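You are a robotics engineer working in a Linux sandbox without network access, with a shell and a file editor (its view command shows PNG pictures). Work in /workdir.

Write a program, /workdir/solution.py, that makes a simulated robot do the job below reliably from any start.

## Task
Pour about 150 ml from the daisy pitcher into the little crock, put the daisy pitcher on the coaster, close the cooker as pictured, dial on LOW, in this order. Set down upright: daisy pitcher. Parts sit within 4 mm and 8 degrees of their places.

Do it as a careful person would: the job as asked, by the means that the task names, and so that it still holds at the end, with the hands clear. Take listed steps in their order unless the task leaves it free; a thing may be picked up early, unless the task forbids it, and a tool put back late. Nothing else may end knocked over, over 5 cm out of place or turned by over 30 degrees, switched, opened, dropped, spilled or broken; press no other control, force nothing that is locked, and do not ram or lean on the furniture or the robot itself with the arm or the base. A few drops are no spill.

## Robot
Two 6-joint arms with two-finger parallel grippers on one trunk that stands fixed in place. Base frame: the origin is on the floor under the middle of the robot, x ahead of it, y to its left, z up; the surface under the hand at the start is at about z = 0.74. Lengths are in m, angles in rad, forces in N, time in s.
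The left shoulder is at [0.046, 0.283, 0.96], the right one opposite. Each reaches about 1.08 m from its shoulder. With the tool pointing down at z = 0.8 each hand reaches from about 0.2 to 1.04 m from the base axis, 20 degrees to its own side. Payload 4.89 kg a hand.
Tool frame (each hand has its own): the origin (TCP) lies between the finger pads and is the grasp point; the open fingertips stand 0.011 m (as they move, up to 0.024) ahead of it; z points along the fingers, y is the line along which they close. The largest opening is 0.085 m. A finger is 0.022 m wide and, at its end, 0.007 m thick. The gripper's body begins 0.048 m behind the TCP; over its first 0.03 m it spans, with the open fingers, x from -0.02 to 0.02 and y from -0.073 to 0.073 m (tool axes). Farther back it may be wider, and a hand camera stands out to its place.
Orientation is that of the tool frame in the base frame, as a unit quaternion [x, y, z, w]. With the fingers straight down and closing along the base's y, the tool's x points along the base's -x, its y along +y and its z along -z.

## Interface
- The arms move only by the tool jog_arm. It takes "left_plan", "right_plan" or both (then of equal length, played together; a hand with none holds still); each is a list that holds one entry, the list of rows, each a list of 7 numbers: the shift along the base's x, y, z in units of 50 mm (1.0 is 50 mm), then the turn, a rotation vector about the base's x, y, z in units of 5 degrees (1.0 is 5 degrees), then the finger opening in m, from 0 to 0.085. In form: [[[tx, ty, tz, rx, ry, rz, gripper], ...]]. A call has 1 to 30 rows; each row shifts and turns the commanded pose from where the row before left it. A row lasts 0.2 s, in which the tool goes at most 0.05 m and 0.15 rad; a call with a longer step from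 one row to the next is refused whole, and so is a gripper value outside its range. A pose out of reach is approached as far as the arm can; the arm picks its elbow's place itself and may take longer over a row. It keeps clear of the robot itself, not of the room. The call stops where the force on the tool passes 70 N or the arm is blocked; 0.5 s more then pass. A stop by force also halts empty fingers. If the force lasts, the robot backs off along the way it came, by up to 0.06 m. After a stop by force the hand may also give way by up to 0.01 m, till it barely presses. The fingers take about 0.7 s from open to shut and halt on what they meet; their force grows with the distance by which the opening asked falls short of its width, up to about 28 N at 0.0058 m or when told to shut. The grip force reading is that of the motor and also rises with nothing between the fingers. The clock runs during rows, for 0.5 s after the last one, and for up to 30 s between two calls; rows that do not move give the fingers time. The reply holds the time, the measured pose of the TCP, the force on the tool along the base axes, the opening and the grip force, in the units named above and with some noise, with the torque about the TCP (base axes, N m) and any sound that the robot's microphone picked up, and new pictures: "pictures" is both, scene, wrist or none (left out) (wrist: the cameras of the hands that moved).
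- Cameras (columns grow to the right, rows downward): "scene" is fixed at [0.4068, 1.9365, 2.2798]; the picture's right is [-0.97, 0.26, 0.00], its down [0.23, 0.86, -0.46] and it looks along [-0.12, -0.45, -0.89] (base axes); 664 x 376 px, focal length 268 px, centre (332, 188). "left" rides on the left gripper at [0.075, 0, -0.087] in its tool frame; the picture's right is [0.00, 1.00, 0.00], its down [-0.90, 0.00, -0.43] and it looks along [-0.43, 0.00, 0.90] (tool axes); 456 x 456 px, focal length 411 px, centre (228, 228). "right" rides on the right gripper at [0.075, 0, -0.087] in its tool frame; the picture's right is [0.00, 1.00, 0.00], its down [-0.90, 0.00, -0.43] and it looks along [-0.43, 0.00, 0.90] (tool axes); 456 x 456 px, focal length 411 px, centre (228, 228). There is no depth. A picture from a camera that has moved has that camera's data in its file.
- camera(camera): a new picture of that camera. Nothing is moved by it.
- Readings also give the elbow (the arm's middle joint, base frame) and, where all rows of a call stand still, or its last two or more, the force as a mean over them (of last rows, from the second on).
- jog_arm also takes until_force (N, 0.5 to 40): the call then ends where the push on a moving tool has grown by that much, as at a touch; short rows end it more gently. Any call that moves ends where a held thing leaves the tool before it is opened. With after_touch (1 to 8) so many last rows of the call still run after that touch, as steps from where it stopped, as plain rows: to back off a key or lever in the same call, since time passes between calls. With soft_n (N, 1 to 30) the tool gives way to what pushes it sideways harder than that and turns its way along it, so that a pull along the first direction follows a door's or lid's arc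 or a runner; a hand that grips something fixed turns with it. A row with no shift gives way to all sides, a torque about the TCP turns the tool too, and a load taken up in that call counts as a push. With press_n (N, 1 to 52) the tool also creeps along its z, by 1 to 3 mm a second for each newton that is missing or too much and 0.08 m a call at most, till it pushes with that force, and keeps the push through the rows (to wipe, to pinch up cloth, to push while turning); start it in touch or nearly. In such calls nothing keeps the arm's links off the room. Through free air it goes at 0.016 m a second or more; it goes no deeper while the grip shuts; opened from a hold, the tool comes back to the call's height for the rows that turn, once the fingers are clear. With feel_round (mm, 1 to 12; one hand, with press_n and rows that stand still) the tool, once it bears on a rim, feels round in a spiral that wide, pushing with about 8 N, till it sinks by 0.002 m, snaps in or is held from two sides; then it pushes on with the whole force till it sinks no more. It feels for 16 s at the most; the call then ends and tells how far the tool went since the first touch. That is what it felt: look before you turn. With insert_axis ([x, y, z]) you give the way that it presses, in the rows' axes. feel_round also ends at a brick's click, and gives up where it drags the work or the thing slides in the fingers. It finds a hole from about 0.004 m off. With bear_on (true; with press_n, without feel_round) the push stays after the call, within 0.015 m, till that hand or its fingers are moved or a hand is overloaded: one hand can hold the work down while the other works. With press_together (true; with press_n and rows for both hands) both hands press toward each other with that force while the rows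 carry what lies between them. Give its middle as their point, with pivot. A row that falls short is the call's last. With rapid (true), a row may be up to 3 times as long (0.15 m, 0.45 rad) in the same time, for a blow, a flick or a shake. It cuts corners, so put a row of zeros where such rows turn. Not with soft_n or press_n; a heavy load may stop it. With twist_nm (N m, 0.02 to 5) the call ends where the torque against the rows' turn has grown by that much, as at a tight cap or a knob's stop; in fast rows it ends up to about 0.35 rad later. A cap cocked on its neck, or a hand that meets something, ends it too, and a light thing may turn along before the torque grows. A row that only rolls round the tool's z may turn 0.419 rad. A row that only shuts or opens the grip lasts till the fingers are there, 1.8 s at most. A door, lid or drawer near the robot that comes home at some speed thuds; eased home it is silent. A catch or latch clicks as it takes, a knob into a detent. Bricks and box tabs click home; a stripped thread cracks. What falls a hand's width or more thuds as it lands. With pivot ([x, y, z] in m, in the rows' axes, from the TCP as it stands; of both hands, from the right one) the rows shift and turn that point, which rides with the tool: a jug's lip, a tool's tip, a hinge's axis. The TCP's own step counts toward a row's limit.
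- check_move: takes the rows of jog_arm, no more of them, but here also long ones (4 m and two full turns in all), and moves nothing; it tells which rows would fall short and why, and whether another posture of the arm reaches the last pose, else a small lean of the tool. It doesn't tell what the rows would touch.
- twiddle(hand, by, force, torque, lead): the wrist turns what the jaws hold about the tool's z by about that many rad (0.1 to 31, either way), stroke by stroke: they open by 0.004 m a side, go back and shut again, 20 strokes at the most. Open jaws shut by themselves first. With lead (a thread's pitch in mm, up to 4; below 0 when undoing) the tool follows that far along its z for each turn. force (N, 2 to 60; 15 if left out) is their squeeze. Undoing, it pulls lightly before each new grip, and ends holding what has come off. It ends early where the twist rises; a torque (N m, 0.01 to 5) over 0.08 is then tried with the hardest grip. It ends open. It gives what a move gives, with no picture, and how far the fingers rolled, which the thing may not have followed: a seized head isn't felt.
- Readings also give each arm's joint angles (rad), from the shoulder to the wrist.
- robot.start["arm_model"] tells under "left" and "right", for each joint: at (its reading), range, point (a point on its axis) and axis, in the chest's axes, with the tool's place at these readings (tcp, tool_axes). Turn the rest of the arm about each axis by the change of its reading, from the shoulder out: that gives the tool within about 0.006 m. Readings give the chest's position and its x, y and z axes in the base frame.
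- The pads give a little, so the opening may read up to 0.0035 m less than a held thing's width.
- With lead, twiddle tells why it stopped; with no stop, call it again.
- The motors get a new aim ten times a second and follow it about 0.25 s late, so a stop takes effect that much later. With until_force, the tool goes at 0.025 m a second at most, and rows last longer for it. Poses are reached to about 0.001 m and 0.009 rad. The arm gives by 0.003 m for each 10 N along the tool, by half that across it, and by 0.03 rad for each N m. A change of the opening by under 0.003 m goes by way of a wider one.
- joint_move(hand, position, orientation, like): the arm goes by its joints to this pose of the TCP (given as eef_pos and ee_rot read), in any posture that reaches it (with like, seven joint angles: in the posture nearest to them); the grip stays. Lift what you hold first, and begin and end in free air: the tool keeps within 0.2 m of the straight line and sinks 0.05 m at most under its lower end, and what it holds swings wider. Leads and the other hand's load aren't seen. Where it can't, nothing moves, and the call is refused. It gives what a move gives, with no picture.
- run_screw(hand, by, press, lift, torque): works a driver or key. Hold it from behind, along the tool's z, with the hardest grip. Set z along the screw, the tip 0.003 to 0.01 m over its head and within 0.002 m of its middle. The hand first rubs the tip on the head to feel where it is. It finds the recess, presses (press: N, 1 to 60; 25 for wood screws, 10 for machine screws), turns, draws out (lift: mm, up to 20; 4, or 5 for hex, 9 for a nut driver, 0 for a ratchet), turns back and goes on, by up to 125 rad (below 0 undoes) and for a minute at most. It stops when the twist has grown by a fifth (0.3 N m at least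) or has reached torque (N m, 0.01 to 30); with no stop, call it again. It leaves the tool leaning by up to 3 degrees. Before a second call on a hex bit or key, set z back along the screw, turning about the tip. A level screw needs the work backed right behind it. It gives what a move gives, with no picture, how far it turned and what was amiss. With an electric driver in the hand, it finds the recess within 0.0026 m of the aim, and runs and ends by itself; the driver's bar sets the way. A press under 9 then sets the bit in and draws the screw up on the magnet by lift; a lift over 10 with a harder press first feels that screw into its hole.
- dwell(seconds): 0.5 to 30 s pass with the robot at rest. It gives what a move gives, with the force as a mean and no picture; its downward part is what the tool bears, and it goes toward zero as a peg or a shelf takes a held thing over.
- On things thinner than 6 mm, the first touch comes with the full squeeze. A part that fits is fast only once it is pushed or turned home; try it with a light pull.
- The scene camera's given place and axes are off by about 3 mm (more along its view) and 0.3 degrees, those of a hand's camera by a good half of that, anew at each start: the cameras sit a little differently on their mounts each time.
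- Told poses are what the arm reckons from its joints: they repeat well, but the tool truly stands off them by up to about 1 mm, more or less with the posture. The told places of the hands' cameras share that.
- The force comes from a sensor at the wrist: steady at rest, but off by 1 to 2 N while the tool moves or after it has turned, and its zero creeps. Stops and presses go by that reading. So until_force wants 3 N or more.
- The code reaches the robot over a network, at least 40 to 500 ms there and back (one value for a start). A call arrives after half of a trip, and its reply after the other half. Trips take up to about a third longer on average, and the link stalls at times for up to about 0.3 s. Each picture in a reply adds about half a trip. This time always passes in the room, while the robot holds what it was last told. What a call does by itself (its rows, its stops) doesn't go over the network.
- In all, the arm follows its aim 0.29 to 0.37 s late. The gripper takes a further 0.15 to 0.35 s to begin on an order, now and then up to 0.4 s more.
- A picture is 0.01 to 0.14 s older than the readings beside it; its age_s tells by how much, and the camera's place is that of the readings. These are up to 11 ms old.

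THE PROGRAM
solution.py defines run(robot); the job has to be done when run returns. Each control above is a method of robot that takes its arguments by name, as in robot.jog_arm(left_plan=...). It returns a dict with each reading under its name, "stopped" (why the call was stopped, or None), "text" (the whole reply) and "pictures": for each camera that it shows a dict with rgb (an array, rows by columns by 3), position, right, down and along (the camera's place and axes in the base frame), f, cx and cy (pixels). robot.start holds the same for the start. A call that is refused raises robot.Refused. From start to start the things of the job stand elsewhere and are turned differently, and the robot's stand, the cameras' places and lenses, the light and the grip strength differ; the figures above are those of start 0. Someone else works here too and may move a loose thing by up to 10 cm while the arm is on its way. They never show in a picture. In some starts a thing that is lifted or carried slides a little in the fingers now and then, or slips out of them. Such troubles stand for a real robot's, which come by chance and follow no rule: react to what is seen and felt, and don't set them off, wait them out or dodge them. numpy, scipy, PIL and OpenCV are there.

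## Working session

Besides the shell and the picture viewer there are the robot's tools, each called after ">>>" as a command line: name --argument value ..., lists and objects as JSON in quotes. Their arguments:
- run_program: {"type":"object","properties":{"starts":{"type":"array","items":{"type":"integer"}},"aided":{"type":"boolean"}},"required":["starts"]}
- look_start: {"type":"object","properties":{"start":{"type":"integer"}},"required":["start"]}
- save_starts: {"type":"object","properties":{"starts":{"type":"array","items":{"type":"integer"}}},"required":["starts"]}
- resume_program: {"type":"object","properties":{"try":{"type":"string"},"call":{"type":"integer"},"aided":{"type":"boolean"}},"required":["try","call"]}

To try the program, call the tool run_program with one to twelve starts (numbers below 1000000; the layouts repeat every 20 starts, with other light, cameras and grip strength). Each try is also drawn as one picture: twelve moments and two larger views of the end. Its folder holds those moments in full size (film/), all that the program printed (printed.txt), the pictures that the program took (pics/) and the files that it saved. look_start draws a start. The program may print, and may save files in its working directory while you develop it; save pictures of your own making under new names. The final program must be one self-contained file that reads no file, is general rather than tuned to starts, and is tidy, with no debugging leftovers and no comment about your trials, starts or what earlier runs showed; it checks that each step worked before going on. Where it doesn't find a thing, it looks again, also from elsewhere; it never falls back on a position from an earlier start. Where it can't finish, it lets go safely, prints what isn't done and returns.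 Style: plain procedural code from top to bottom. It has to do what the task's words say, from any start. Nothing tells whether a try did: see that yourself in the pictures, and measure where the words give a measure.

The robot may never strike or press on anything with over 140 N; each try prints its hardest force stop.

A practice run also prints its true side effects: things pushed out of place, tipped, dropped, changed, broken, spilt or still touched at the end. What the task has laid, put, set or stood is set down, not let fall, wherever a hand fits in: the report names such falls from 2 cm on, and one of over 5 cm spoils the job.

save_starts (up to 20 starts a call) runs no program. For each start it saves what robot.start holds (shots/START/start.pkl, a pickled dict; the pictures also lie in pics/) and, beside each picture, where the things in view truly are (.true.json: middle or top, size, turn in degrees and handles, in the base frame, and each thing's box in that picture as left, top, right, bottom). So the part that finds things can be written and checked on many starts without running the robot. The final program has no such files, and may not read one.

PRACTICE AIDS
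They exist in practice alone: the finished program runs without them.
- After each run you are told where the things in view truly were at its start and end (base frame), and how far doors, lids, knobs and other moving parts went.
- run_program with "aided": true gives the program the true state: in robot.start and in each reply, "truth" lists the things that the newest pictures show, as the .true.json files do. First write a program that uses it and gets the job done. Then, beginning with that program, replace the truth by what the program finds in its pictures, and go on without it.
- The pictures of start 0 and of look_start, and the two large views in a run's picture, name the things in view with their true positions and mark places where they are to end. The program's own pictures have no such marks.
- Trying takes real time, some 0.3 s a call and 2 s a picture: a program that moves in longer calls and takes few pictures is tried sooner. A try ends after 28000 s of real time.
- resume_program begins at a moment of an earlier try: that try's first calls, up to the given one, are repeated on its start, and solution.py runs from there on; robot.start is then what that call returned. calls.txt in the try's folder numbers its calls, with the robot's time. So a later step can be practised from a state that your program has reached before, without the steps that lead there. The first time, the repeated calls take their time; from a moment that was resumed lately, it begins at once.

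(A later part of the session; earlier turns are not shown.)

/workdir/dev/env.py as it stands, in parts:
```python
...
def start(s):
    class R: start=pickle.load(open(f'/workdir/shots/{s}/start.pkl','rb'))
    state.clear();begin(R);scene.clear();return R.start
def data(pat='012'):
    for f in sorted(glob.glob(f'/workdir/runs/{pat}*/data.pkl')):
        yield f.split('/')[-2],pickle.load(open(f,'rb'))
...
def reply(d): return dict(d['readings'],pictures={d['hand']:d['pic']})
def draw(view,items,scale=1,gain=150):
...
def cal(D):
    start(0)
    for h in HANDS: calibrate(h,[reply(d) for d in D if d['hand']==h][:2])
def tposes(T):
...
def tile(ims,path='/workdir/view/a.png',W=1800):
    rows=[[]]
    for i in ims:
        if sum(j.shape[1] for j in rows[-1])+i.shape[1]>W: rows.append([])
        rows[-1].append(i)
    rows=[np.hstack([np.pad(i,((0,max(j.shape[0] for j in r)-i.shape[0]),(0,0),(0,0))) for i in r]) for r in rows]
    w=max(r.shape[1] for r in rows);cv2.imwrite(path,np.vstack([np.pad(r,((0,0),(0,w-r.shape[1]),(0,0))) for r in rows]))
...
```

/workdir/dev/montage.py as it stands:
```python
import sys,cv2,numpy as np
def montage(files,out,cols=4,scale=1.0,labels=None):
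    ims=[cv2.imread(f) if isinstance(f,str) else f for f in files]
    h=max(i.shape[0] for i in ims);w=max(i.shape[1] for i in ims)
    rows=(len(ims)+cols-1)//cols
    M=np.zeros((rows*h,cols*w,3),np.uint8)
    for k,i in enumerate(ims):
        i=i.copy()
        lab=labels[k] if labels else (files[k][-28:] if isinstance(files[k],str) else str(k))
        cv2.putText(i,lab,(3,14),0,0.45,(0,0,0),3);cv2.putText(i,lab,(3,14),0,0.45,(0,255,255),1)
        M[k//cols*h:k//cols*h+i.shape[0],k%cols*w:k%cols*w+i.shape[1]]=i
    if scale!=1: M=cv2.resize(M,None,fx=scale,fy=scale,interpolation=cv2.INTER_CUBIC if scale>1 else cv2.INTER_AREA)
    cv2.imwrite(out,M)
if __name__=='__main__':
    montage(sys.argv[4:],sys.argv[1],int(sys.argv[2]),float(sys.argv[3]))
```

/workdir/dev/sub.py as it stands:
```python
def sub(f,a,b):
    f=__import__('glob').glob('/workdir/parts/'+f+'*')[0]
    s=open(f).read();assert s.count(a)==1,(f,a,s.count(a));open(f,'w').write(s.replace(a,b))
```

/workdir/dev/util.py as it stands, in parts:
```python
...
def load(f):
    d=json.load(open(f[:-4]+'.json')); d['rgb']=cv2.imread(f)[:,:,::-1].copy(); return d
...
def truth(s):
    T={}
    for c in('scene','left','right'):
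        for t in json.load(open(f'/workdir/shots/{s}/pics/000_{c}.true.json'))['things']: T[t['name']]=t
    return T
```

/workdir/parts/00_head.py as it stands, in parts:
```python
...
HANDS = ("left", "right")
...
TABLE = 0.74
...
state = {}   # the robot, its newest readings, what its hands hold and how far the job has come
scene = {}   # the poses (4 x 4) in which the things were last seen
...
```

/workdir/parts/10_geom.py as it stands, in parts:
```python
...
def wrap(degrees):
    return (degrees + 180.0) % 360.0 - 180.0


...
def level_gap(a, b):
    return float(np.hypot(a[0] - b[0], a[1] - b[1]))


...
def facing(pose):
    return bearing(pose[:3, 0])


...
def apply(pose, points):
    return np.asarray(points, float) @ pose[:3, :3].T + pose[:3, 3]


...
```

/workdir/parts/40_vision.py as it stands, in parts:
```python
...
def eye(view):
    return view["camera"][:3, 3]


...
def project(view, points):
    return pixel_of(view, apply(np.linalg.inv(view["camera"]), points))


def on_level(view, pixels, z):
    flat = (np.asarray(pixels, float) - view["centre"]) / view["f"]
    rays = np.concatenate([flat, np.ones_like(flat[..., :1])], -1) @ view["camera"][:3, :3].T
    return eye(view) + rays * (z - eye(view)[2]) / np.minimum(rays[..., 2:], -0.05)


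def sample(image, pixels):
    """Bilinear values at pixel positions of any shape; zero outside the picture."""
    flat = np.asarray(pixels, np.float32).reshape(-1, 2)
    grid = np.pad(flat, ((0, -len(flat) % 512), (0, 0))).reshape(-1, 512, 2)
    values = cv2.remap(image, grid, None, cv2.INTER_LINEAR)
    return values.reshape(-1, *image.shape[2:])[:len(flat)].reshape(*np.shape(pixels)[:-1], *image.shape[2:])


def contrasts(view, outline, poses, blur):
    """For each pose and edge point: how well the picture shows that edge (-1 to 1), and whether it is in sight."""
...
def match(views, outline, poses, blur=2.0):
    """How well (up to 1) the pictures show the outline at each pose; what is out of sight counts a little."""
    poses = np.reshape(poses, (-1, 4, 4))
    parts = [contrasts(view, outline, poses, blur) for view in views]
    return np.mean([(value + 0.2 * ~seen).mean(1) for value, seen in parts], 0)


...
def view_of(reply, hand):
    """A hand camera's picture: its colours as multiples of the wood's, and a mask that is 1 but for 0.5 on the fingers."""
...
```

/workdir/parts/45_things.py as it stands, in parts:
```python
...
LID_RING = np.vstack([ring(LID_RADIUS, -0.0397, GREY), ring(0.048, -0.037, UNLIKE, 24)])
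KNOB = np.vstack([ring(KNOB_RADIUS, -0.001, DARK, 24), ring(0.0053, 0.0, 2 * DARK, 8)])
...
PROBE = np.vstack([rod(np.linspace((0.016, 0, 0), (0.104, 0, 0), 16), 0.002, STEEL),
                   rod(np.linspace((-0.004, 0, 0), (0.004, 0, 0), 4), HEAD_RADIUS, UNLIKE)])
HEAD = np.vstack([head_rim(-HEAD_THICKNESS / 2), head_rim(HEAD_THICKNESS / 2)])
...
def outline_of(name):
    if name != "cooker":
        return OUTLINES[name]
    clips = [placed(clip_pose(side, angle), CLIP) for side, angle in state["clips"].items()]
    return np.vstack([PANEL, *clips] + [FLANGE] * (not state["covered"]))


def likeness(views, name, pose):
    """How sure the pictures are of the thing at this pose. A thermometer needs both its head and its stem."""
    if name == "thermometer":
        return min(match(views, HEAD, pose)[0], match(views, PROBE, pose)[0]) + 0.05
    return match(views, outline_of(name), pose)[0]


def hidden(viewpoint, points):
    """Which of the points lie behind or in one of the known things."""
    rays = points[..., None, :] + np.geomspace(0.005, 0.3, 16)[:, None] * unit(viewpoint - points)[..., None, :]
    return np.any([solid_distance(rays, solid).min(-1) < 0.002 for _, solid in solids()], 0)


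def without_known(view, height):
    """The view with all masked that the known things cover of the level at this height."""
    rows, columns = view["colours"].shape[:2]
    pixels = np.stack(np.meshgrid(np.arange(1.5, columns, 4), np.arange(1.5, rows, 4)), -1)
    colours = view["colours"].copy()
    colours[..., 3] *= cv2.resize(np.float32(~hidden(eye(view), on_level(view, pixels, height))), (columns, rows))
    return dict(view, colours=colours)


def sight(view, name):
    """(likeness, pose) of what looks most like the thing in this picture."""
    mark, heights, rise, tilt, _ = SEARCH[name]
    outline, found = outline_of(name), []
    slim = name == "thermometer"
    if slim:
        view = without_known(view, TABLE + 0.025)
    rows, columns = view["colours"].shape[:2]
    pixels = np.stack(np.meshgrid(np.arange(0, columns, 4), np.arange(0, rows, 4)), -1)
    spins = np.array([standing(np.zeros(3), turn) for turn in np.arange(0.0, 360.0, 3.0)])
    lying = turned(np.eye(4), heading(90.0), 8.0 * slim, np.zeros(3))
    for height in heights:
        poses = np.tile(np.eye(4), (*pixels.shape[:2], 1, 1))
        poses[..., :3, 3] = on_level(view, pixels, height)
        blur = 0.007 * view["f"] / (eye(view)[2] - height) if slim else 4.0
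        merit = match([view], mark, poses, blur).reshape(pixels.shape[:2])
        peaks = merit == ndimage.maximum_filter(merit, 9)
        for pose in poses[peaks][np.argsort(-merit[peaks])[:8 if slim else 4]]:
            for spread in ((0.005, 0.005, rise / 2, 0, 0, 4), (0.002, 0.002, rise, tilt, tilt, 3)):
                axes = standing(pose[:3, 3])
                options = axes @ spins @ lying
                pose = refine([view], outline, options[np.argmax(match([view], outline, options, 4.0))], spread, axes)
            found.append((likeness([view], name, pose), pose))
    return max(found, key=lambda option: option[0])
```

View /workdir/view/a.png

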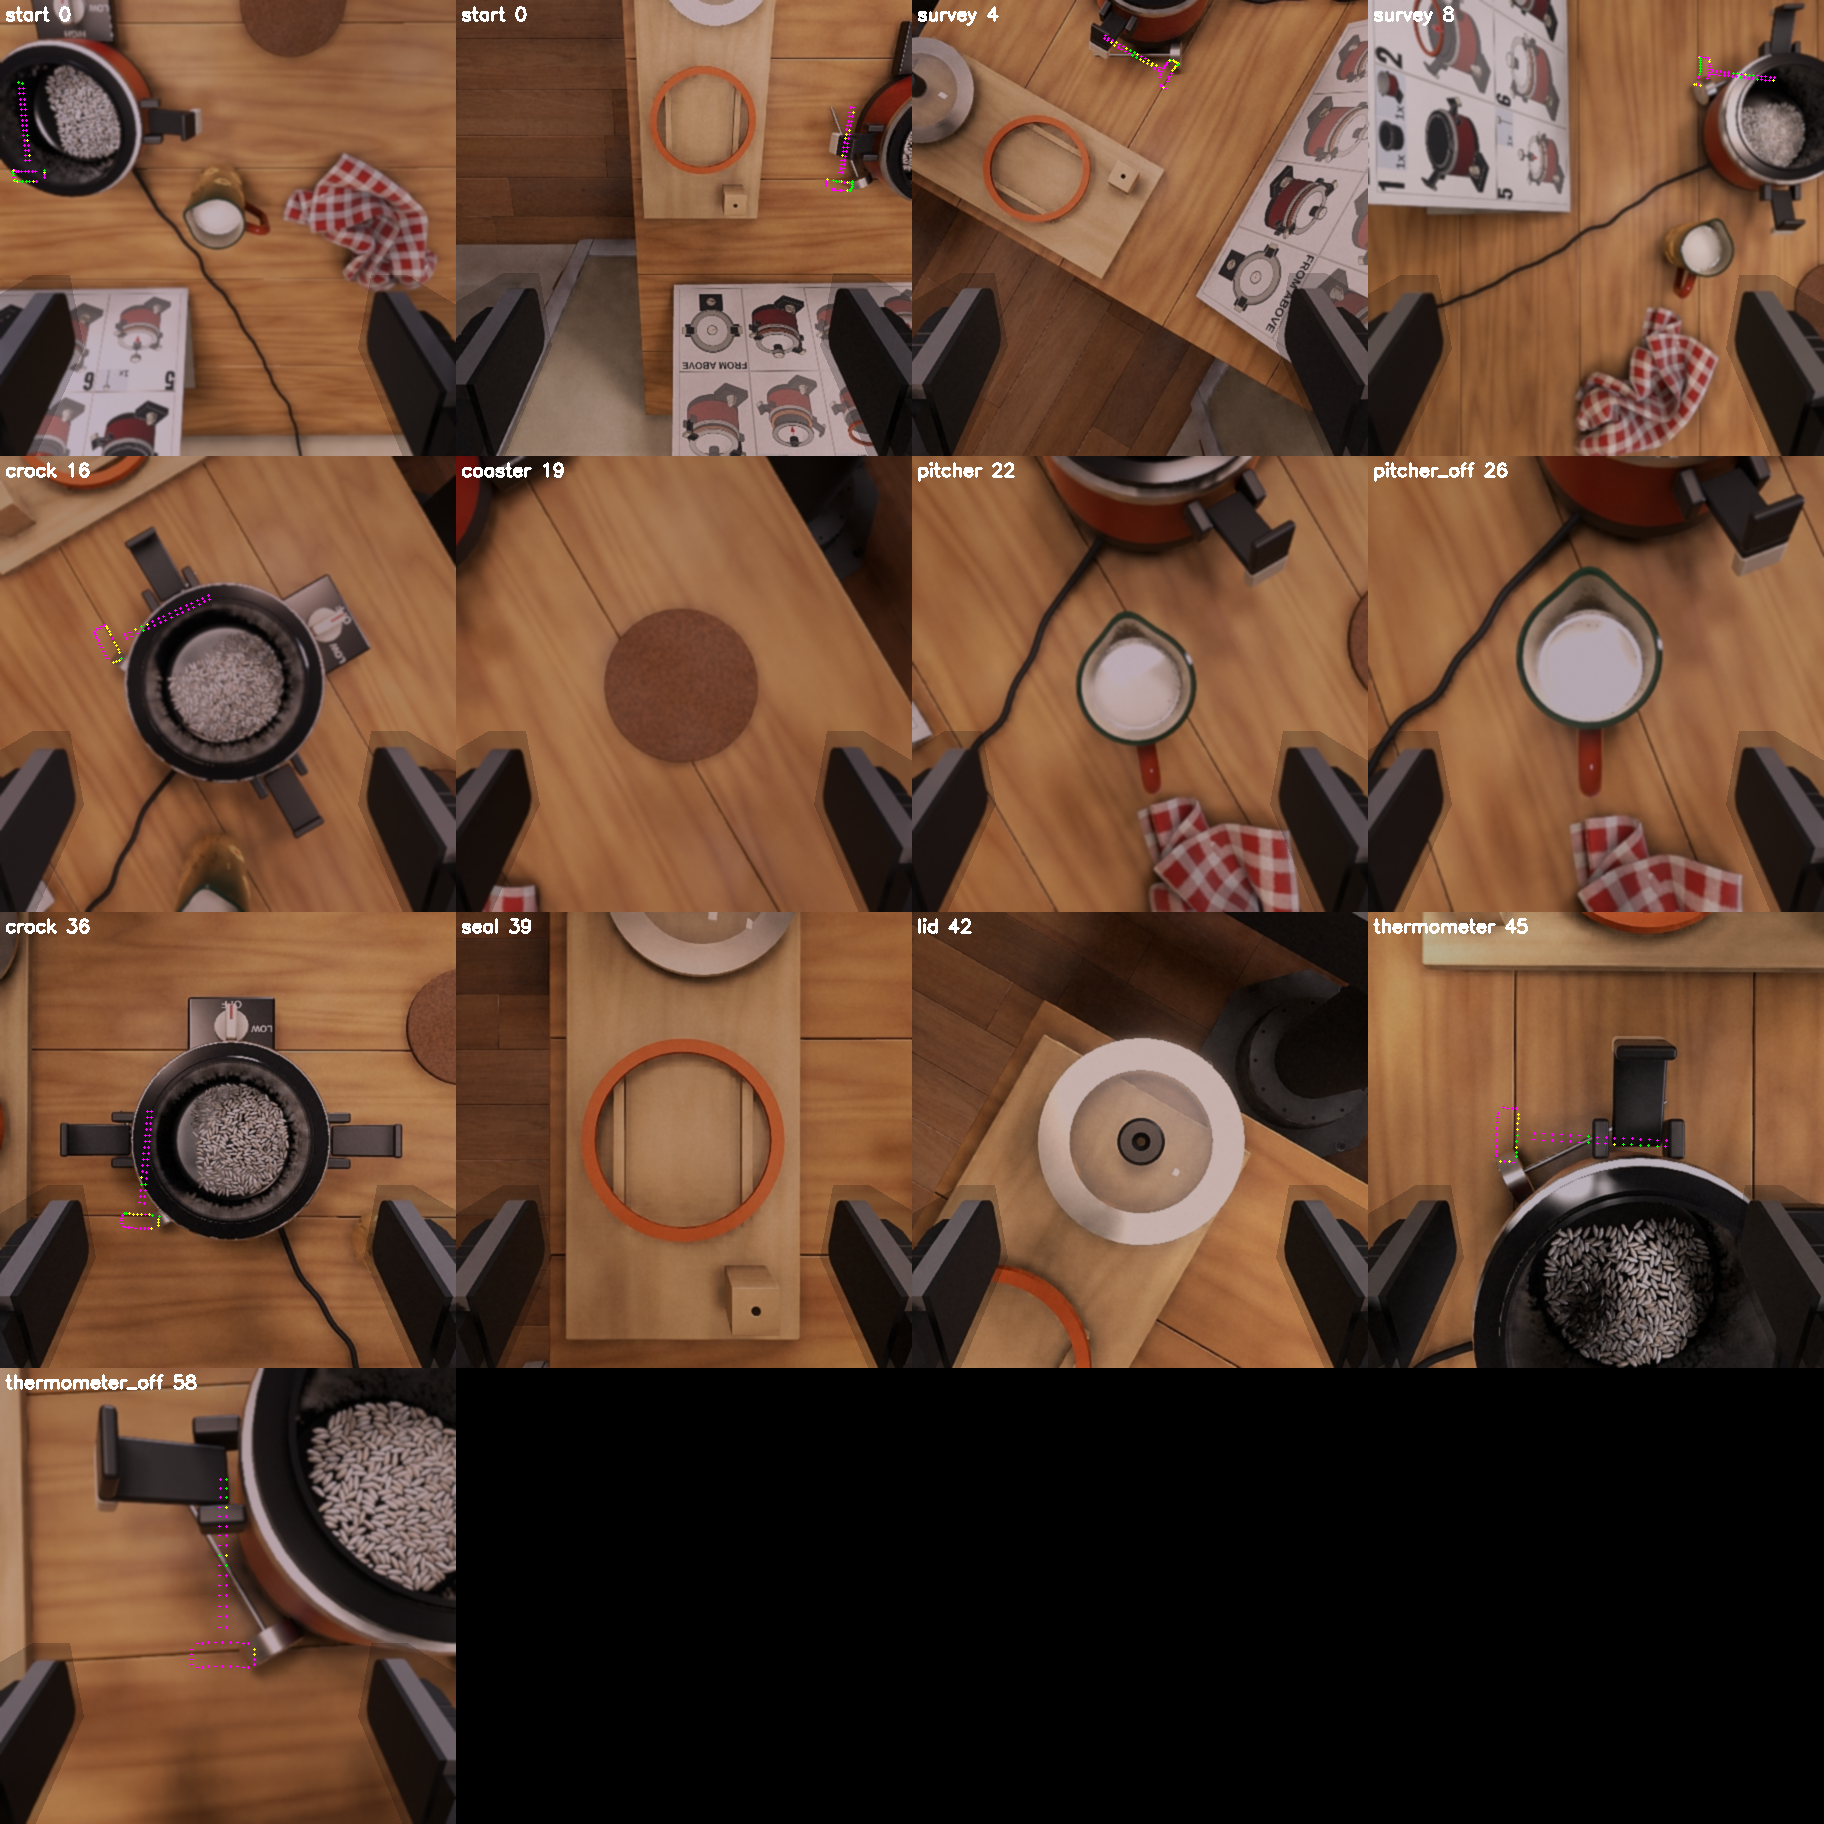

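```bash
cd /workdir && cat > dev/stest.py <<'E'
exec(open('/workdir/dev/env.py').read())
from multiprocessing import Pool
cv2.setNumThreads(1)
names=sys.argv[1].split(',')
def job(s):
    st=start(s);T=util.truth(s);TT=tposes(T);out=[]
    for h,v in zip(HANDS,state['overviews']):
        for name in names:
            scene.clear()
            if name=='thermometer': scene.update({k:x for k,x in TT.items() if k!=name})
            m,p=sight(v,name)
            if name not in TT: continue
            if name=='thermometer': c=np.array(T['dial thermometer']['centre']);e=level_gap(apply(p,[.053,0,0]),c)
            else: c=TT[name][:3,3];e=level_gap(p[:3,3],c)
            vis=sample(v['colours'],project(v,c[None]))[0,3]
            frac=contrasts(v,outline_of(name),TT[name][None],2)[1].mean()
            out.append((s,h,name,m,e,frac,p,wrap(facing(p)-facing(TT[name]))))
    return out
with Pool(2) as P: R=sum(P.map(job,eval(sys.argv[2])),[])
pickle.dump(R,open('/workdir/view/stest_%s.pkl'%names[0],'wb'))
for name in names:
    r=[x for x in R if x[2]==name]
    print(name,'\n true',sorted(round(float(x[3]),2) for x in r if x[4]<.015))
    print(' false',sorted([(round(float(x[3]),2),x[0],x[1][0]) for x in r if x[4]>=.015])[::-1][:10])
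    print(' missed',[(x[0],x[1][0],round(float(x[5]),2)) for x in r if x[4]>=.015 and x[5]>.6])
    if name in('cooker','pitcher'):print(' yaw',[(x[0],x[1][0],round(float(x[3]),2),round(x[7])) for x in r if x[4]<.015 and abs(x[7])>4])
E
export OMP_NUM_THREADS=1 OPENBLAS_NUM_THREADS=1; time python3 dev/stest.py thermometer,cooker,pitcher,coaster,seal,lid "[*range(20),*range(100,120)]"
```

```text
thermometer 
 true [0.56, 0.64, 0.66, 0.68, 0.72, 0.76, 0.77, 0.78, 0.79, 0.81, 0.84, 0.84, 0.86, 0.86, 0.86, 0.87, 0.88, 0.89, 0.89, 0.89, 0.89, 0.91, 0.91, 0.92, 0.93, 0.93, 0.93, 0.94, 0.95, 0.96, 0.96, 0.96, 0.97, 0.97, 0.97]
 false [(0.86, 119, 'l'), (0.83, 108, 'l'), (0.82, 15, 'l'), (0.8, 9, 'l'), (0.8, 4, 'l'), (0.79, 1, 'l'), (0.78, 114, 'l'), (0.78, 104, 'l'), (0.78, 17, 'l'), (0.78, 13, 'l')]
 missed [(0, 'l', 0.66), (8, 'l', 1.0), (9, 'r', 1.0), (17, 'l', 0.83), (108, 'l', 0.74), (118, 'r', 1.0)]
cooker 
 true [0.45, 0.46, 0.47, 0.48, 0.49, 0.49, 0.49, 0.5, 0.5, 0.5, 0.5, 0.51, 0.51, 0.52, 0.53, 0.53, 0.53, 0.53, 0.54, 0.55, 0.55, 0.57, 0.6, 0.61, 0.61, 0.61, 0.62, 0.62, 0.62, 0.63, 0.63, 0.63, 0.63, 0.64, 0.64, 0.66, 0.66]
 false [(0.33, 110, 'l'), (0.31, 112, 'r'), (0.3, 12, 'r'), (0.3, 10, 'l'), (0.29, 108, 'l'), (0.28, 100, 'r'), (0.28, 15, 'l'), (0.28, 7, 'l'), (0.27, 15, 'r'), (0.27, 10, 'r')]
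 missed [(110, 'r', 0.61)]
 yaw []
pitcher 
 true [0.45, 0.47, 0.47, 0.47, 0.5, 0.54, 0.6, 0.61, 0.62, 0.63, 0.65, 0.67, 0.78, 0.84]
 false [(0.59, 107, 'l'), (0.55, 109, 'l'), (0.54, 108, 'l'), (0.54, 9, 'l'), (0.51, 117, 'r'), (0.51, 112, 'l'), (0.51, 12, 'l'), (0.51, 11, 'l'), (0.49, 8, 'l'), (0.48, 115, 'r')]
 missed [(0, 'r', 1.0), (4, 'l', 1.0), (6, 'l', 1.0), (8, 'l', 1.0), (9, 'l', 1.0), (10, 'l', 1.0), (11, 'l', 1.0), (12, 'r', 1.0), (13, 'l', 1.0), (14, 'l', 1.0), (18, 'l', 1.0), (102, 'l', 1.0), (104, 'l', 1.0), (105, 'l', 1.0), (106, 'l', 1.0), (107, 'l', 1.0), (108, 'l', 0.79), (109, 'l', 1.0), (112, 'r', 1.0), (113, 'l', 1.0), (114, 'l', 0.98), (118, 'l', 1.0), (119, 'l', 1.0)]
 yaw [(3, 'l', 0.67, -7), (5, 'l', 0.5, 125), (7, 'l', 0.61, -6), (15, 'l', 0.47, -8), (16, 'l', 0.45, -15), (100, 'r', 0.47, 4), (101, 'l', 0.63, -7), (103, 'l', 0.47, -20), (110, 'l', 0.6, -4), (111, 'l', 0.54, -5)]
coaster 
 true [0.67, 0.82, 0.86, 0.86, 0.86, 0.86, 0.86, 0.86, 0.87, 0.87, 0.87, 0.87, 0.88, 0.88, 0.88, 0.88, 0.88, 0.88, 0.88, 0.89, 0.89, 0.89, 0.89, 0.89, 0.89, 0.89, 0.89, 0.89, 0.89, 0.89, 0.89, 0.89, 0.89, 0.9, 0.9, 0.9, 0.9, 0.9, 0.9]
 false [(0.64, 16, 'r'), (0.62, 117, 'r'), (0.6, 11, 'r'), (0.57, 116, 'r'), (0.55, 14, 'r'), (0.53, 100, 'r'), (0.52, 119, 'r'), (0.52, 115, 'r'), (0.52, 8, 'r'), (0.52, 0, 'r')]
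 missed []
seal 
 true [0.53, 0.55, 0.61, 0.66, 0.67, 0.7, 0.71, 0.71, 0.72, 0.72, 0.74, 0.75, 0.76, 0.81, 0.84, 0.86, 0.88, 0.88, 0.89, 0.91, 0.91, 0.92, 0.92, 0.92, 0.92, 0.93, 0.93, 0.93, 0.93, 0.93, 0.93, 0.94, 0.94, 0.94, 0.94, 0.94, 0.94, 0.94, 0.94, 0.94, 0.94]
 false [(0.42, 14, 'l'), (0.4, 106, 'l'), (0.37, 109, 'l'), (0.36, 111, 'l'), (0.36, 11, 'l'), (0.34, 5, 'l'), (0.33, 115, 'l'), (0.33, 16, 'l'), (0.33, 9, 'l'), (0.33, 3, 'l')]
 missed []
lid 
 true [0.52, 0.54, 0.56, 0.56, 0.59, 0.59, 0.64, 0.65, 0.69, 0.69, 0.7, 0.73, 0.74, 0.75, 0.75, 0.76, 0.78, 0.79, 0.79, 0.81, 0.85, 0.87, 0.9, 0.91]
 false [(0.54, 1, 'r'), (0.51, 116, 'l'), (0.51, 3, 'l'), (0.51, 1, 'l'), (0.49, 108, 'l'), (0.48, 119, 'l'), (0.48, 110, 'l'), (0.48, 104, 'r'), (0.48, 104, 'l'), (0.48, 102, 'l')]
 missed []
real	4m5.710s
user	7m53.936s
sys	0m7.354s
```

```bash
cd /workdir && cat > dev/sshow.py <<'E'
exec(open('/workdir/dev/env.py').read())
R=pickle.load(open('/workdir/view/stest_%s.pkl'%sys.argv[1],'rb'));ims=[]
for name in sys.argv[2].split(','):
    r=[x for x in R if x[2]==name and eval(sys.argv[3])]
    for x in sorted(r,key=lambda x:-x[3])[:int(sys.argv[4])]:
        start(x[0]);v=state['overviews'][HANDS.index(x[1])]
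        im=draw(v,[(outline_of(name),x[6])]);cv2.putText(im,'%d%s %s %.2f'%(x[0],x[1][0],name,x[3]),(5,20),0,.6,(255,255,255),2);ims.append(im)
tile(ims,W=1830)
E
python3 dev/sshow.py thermometer thermometer,pitcher,coaster,lid "x[4]>.015" 4
```

```text
(no output)
```

View /workdir/view/a.png

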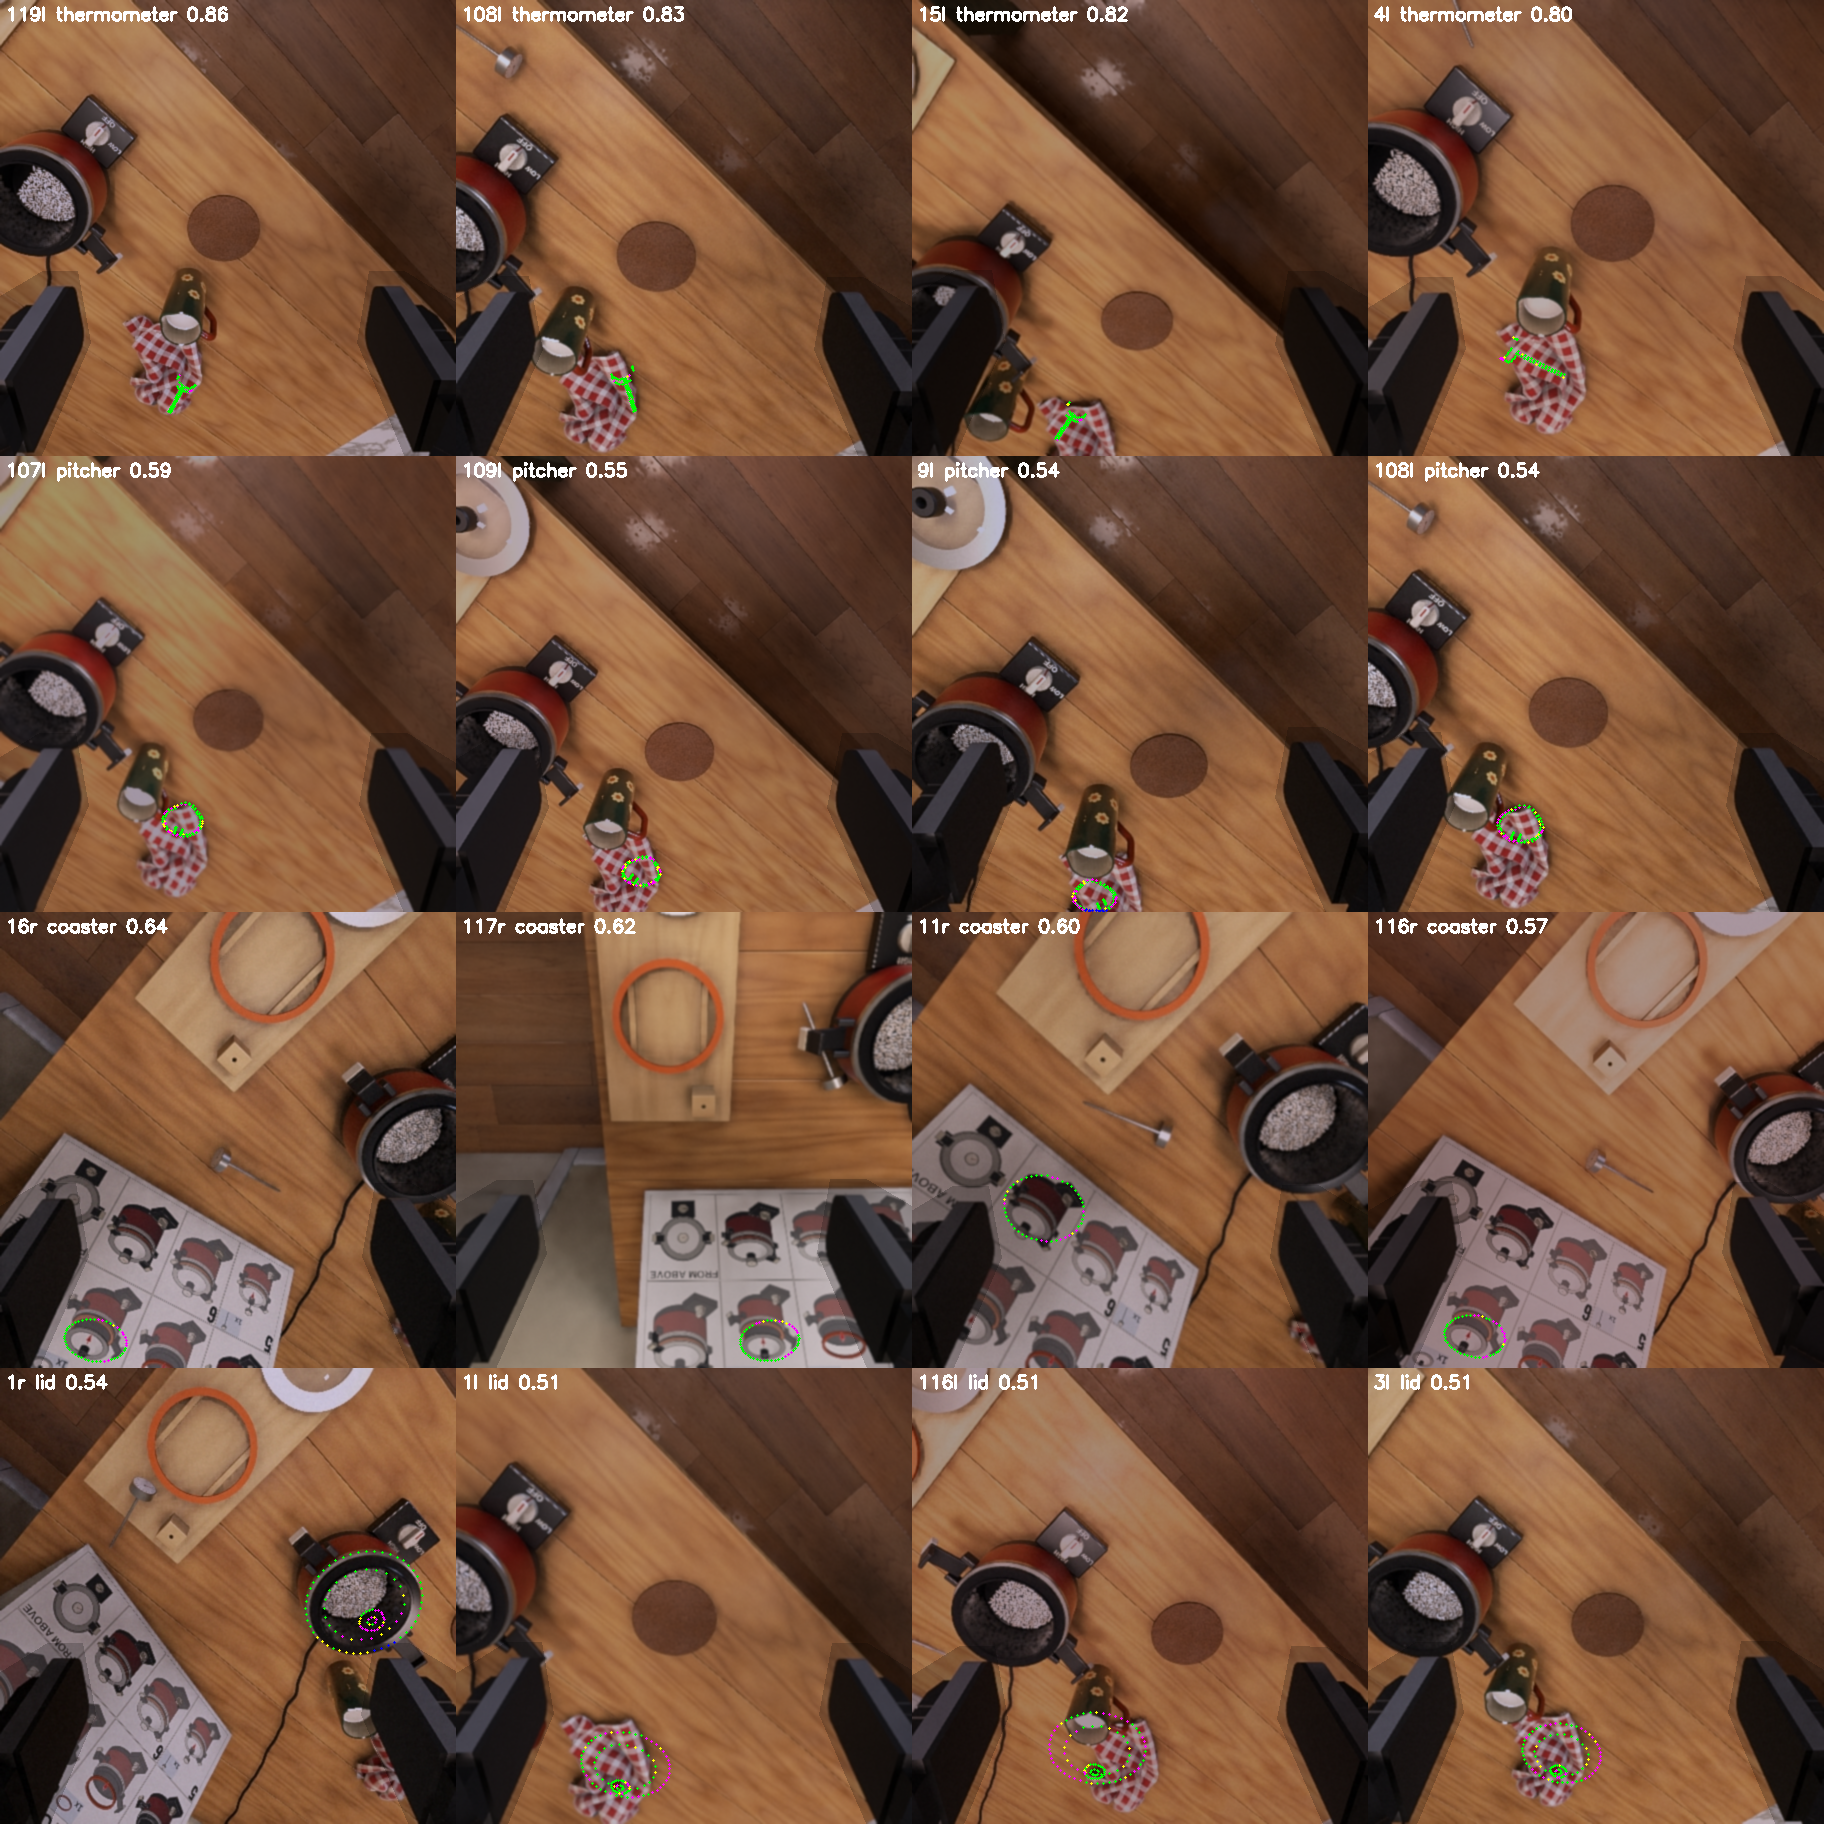

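```bash
cd /workdir && cat > dev/cloth.py <<'E'
exec(open('/workdir/dev/env.py').read())
ims=[]
def cloth(v):
    r,g,b,_=np.moveaxis(v['colours'],-1,0)
    size=0.012*v['f']/(eye(v)[2]-TABLE)
    pink=cv2.GaussianBlur(np.float32((r>1.05*g)&(b>1.45*g)&(b>.55)),(0,0),size)
    return pink
V=[]
for s in (119,108,15,4,107,9,1,17,110,112):
    start(s);V.append(state['overviews'][0])
V.append(state['overviews'][1])
for n,D in data('012'):
    cal(D)
    for d in D:
        if d['label']=='pitcher' and n[-2:] in('37','21','22') or d['label']=='survey' and d['hand']=='left' and n[-2:] in('37','26'): V.append(view_of(reply(d),d['hand']))
for v in V:
    im=draw(v,[]);p=cloth(v)
    for t,c in((.1,(255,0,0)),(.2,(0,255,0)),(.35,(0,255,255))):
        cv2.drawContours(im,cv2.findContours(np.uint8(p>t),cv2.RETR_LIST,1)[0],-1,c)
    ims.append(im)
tile(ims,W=1830)
E
python3 dev/cloth.py
```

```text
(no output)
```

View /workdir/view/a.png

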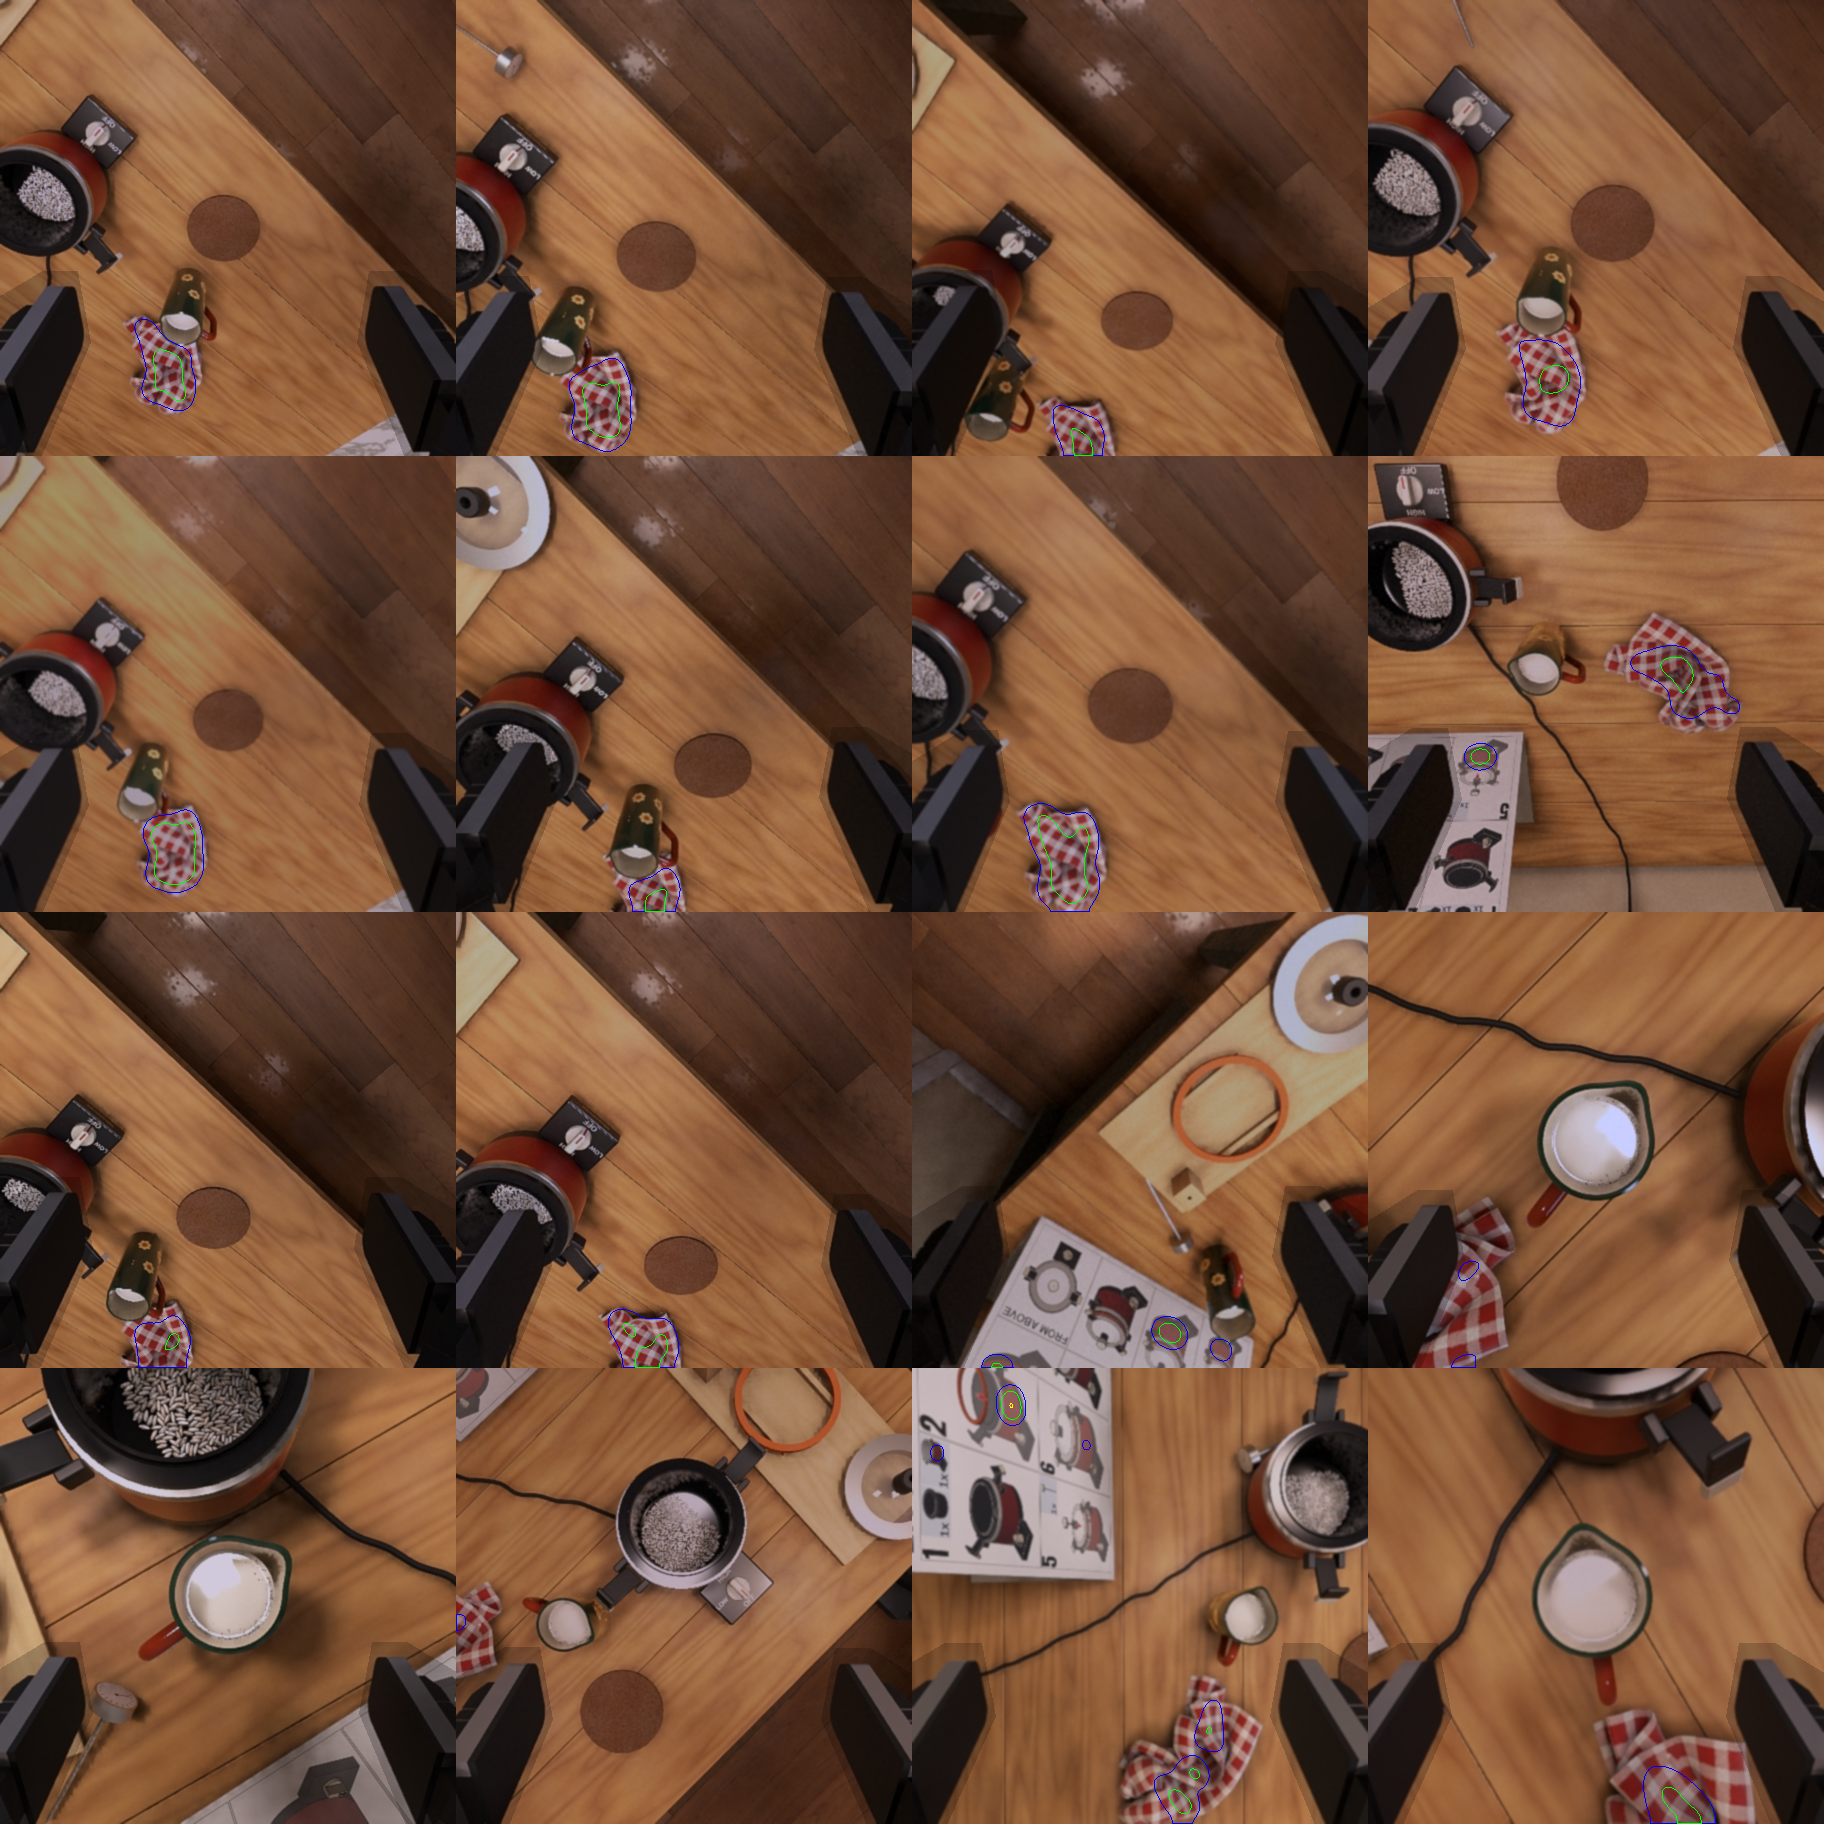

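```bash
cd /workdir && python3 - <<'E'
exec(open('dev/sub.py').read())
sub('45','''def without_known(view, height):
    """The view with all masked that the known things cover of the level at this height."""
    rows, columns = view["colours"].shape[:2]
    pixels = np.stack(np.meshgrid(np.arange(1.5, columns, 4), np.arange(1.5, rows, 4)), -1)
    colours = view["colours"].copy()
    colours[..., 3] *= cv2.resize(np.float32(~hidden(eye(view), on_level(view, pixels, height))), (columns, rows))
    return dict(view, colours=colours)
''','''def uncluttered(view, height):
    """The view with the pink checked cloth masked, and all that the known things cover of the level at this height."""
    red, green, blue, mask = np.moveaxis(view["colours"], -1, 0)
    rows, columns = mask.shape
    pixels = np.stack(np.meshgrid(np.arange(1.5, columns, 4), np.arange(1.5, rows, 4)), -1)
    free = cv2.resize(np.float32(~hidden(eye(view), on_level(view, pixels, height))), (columns, rows))
    pink = np.float32((red > green) & (blue > 1.3 * green) & (blue > 0.5))
    cloth = cv2.GaussianBlur(pink, (0, 0), 0.012 * view["f"] / (eye(view)[2] - TABLE)) > 0.1
    return dict(view, colours=np.dstack([red, green, blue, mask * free * ~cloth]))
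''')
sub('45','''def sight(view, name):''','''def sight(whole, name):''')
sub('45','''    if slim:
        view = without_known(view, TABLE + 0.025)
    rows, columns = view["colours"].shape[:2]
''','''    rows, columns = whole["colours"].shape[:2]
''')
sub('45','''    for height in heights:
''','''    for height in heights:
        view = uncluttered(whole, height + 0.01)
''')
sub('45','''A thermometer needs both its head and its stem."""
    if name == "thermometer":
        return min(match(views, HEAD, pose)[0], match(views, PROBE, pose)[0]) + 0.05
    return match(views, outline_of(name), pose)[0]
''','''The part that matches worst counts extra."""
    parts = {"thermometer": [PROBE[:16], PROBE[16:32], HEAD[:9], HEAD[9:]], "lid": [LID_RING, KNOB]}.get(name, [outline_of(name)])
    merits = [match(views, part, pose)[0] for part in parts]
    return (min(merits) + np.mean(merits)) / 2
''')
E
sed -i "s/if name=='thermometer': scene.update({k:x for k,x in TT.items() if k!=name})/scene.update({k:x for k,x in TT.items() if k!=name and name!='cooker' and (k in('cooker','leaflet') or name=='thermometer')})/" dev/stest.py
sed -i "s/(r>1.05\*g)&(b>1.45\*g)&(b>.55)/(r>g)\&(b>1.3*g)\&(b>.5)/" dev/cloth.py; python3 dev/cloth.py
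export OMP_NUM_THREADS=1 OPENBLAS_NUM_THREADS=1; time python3 dev/stest.py thermometer,pitcher,coaster,lid "[*range(20),*range(100,120)]"
```

```text
thermometer 
 true [0.54, 0.61, 0.64, 0.67, 0.67, 0.67, 0.68, 0.71, 0.72, 0.75, 0.79, 0.79, 0.8, 0.81, 0.82, 0.82, 0.83, 0.84, 0.85, 0.86, 0.87, 0.88, 0.88, 0.89, 0.89, 0.9, 0.91, 0.91, 0.92, 0.92, 0.94, 0.94, 0.94, 0.94, 0.95, 0.95, 0.97]
 false [(0.49, 19, 'l'), (0.49, 17, 'r'), (0.48, 2, 'l'), (0.47, 116, 'l'), (0.47, 109, 'l'), (0.46, 9, 'l'), (0.45, 117, 'l'), (0.44, 101, 'l'), (0.43, 15, 'l'), (0.42, 17, 'l')]
 missed [(0, 'l', 0.66), (9, 'r', 1.0), (17, 'l', 0.83), (118, 'r', 1.0)]
pitcher 
 true [0.29, 0.31, 0.32, 0.38, 0.4, 0.4, 0.4, 0.4, 0.41, 0.41, 0.42, 0.42, 0.43, 0.43, 0.44, 0.46, 0.47, 0.47, 0.48, 0.59, 0.63, 0.78, 0.84]
 false [(0.48, 117, 'r'), (0.48, 115, 'r'), (0.48, 16, 'r'), (0.47, 108, 'r'), (0.47, 17, 'r'), (0.47, 12, 'r'), (0.46, 116, 'r'), (0.45, 8, 'r'), (0.45, 1, 'r'), (0.44, 102, 'l')]
 missed [(0, 'r', 1.0), (5, 'l', 0.65), (10, 'l', 1.0), (12, 'r', 1.0), (14, 'l', 1.0), (18, 'l', 1.0), (102, 'l', 1.0), (104, 'l', 1.0), (112, 'r', 1.0), (113, 'l', 1.0), (114, 'l', 0.98), (116, 'l', 1.0), (118, 'l', 1.0), (119, 'l', 1.0)]
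 yaw [(3, 'l', 0.4, -47), (4, 'l', 0.43, 176), (6, 'l', 0.48, 18), (7, 'l', 0.44, -9), (8, 'l', 0.43, -155), (9, 'l', 0.41, -107), (11, 'l', 0.41, -114), (13, 'l', 0.42, -62), (15, 'l', 0.47, -8), (16, 'l', 0.32, 53), (100, 'r', 0.47, 4), (101, 'l', 0.63, -7), (103, 'l', 0.38, -173), (105, 'l', 0.59, 4), (106, 'l', 0.42, 31), (107, 'l', 0.4, -151), (108, 'l', 0.31, -80), (109, 'l', 0.4, 172), (110, 'l', 0.29, -148), (111, 'l', 0.4, -102)]
coaster 
 true [0.67, 0.82, 0.86, 0.86, 0.86, 0.86, 0.86, 0.86, 0.87, 0.87, 0.87, 0.87, 0.88, 0.88, 0.88, 0.88, 0.88, 0.88, 0.88, 0.89, 0.89, 0.89, 0.89, 0.89, 0.89, 0.89, 0.89, 0.89, 0.89, 0.89, 0.89, 0.89, 0.89, 0.9, 0.9, 0.9, 0.9, 0.9, 0.9]
 false [(0.63, 16, 'r'), (0.58, 117, 'r'), (0.55, 116, 'r'), (0.55, 14, 'r'), (0.52, 18, 'r'), (0.52, 4, 'r'), (0.52, 0, 'r'), (0.5, 12, 'r'), (0.49, 17, 'r'), (0.49, 7, 'r')]
 missed []
lid 
 true [0.41, 0.45, 0.5, 0.56, 0.56, 0.57, 0.58, 0.64, 0.64, 0.66, 0.68, 0.69, 0.73, 0.73, 0.74, 0.74, 0.76, 0.77, 0.78, 0.79, 0.79, 0.82, 0.82, 0.83, 0.86]
 false [(0.43, 17, 'r'), (0.42, 1, 'r'), (0.4, 101, 'r'), (0.4, 17, 'l'), (0.4, 8, 'r'), (0.39, 16, 'r'), (0.39, 4, 'r'), (0.38, 117, 'r'), (0.38, 2, 'r'), (0.37, 119, 'l')]
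 missed []
real	3m23.895s
user	6m5.083s
sys	0m14.707s
```

```bash
cd /workdir && python3 dev/sshow.py thermometer thermometer,pitcher,coaster "x[4]>.015" 4
```

```text
(no output)
```

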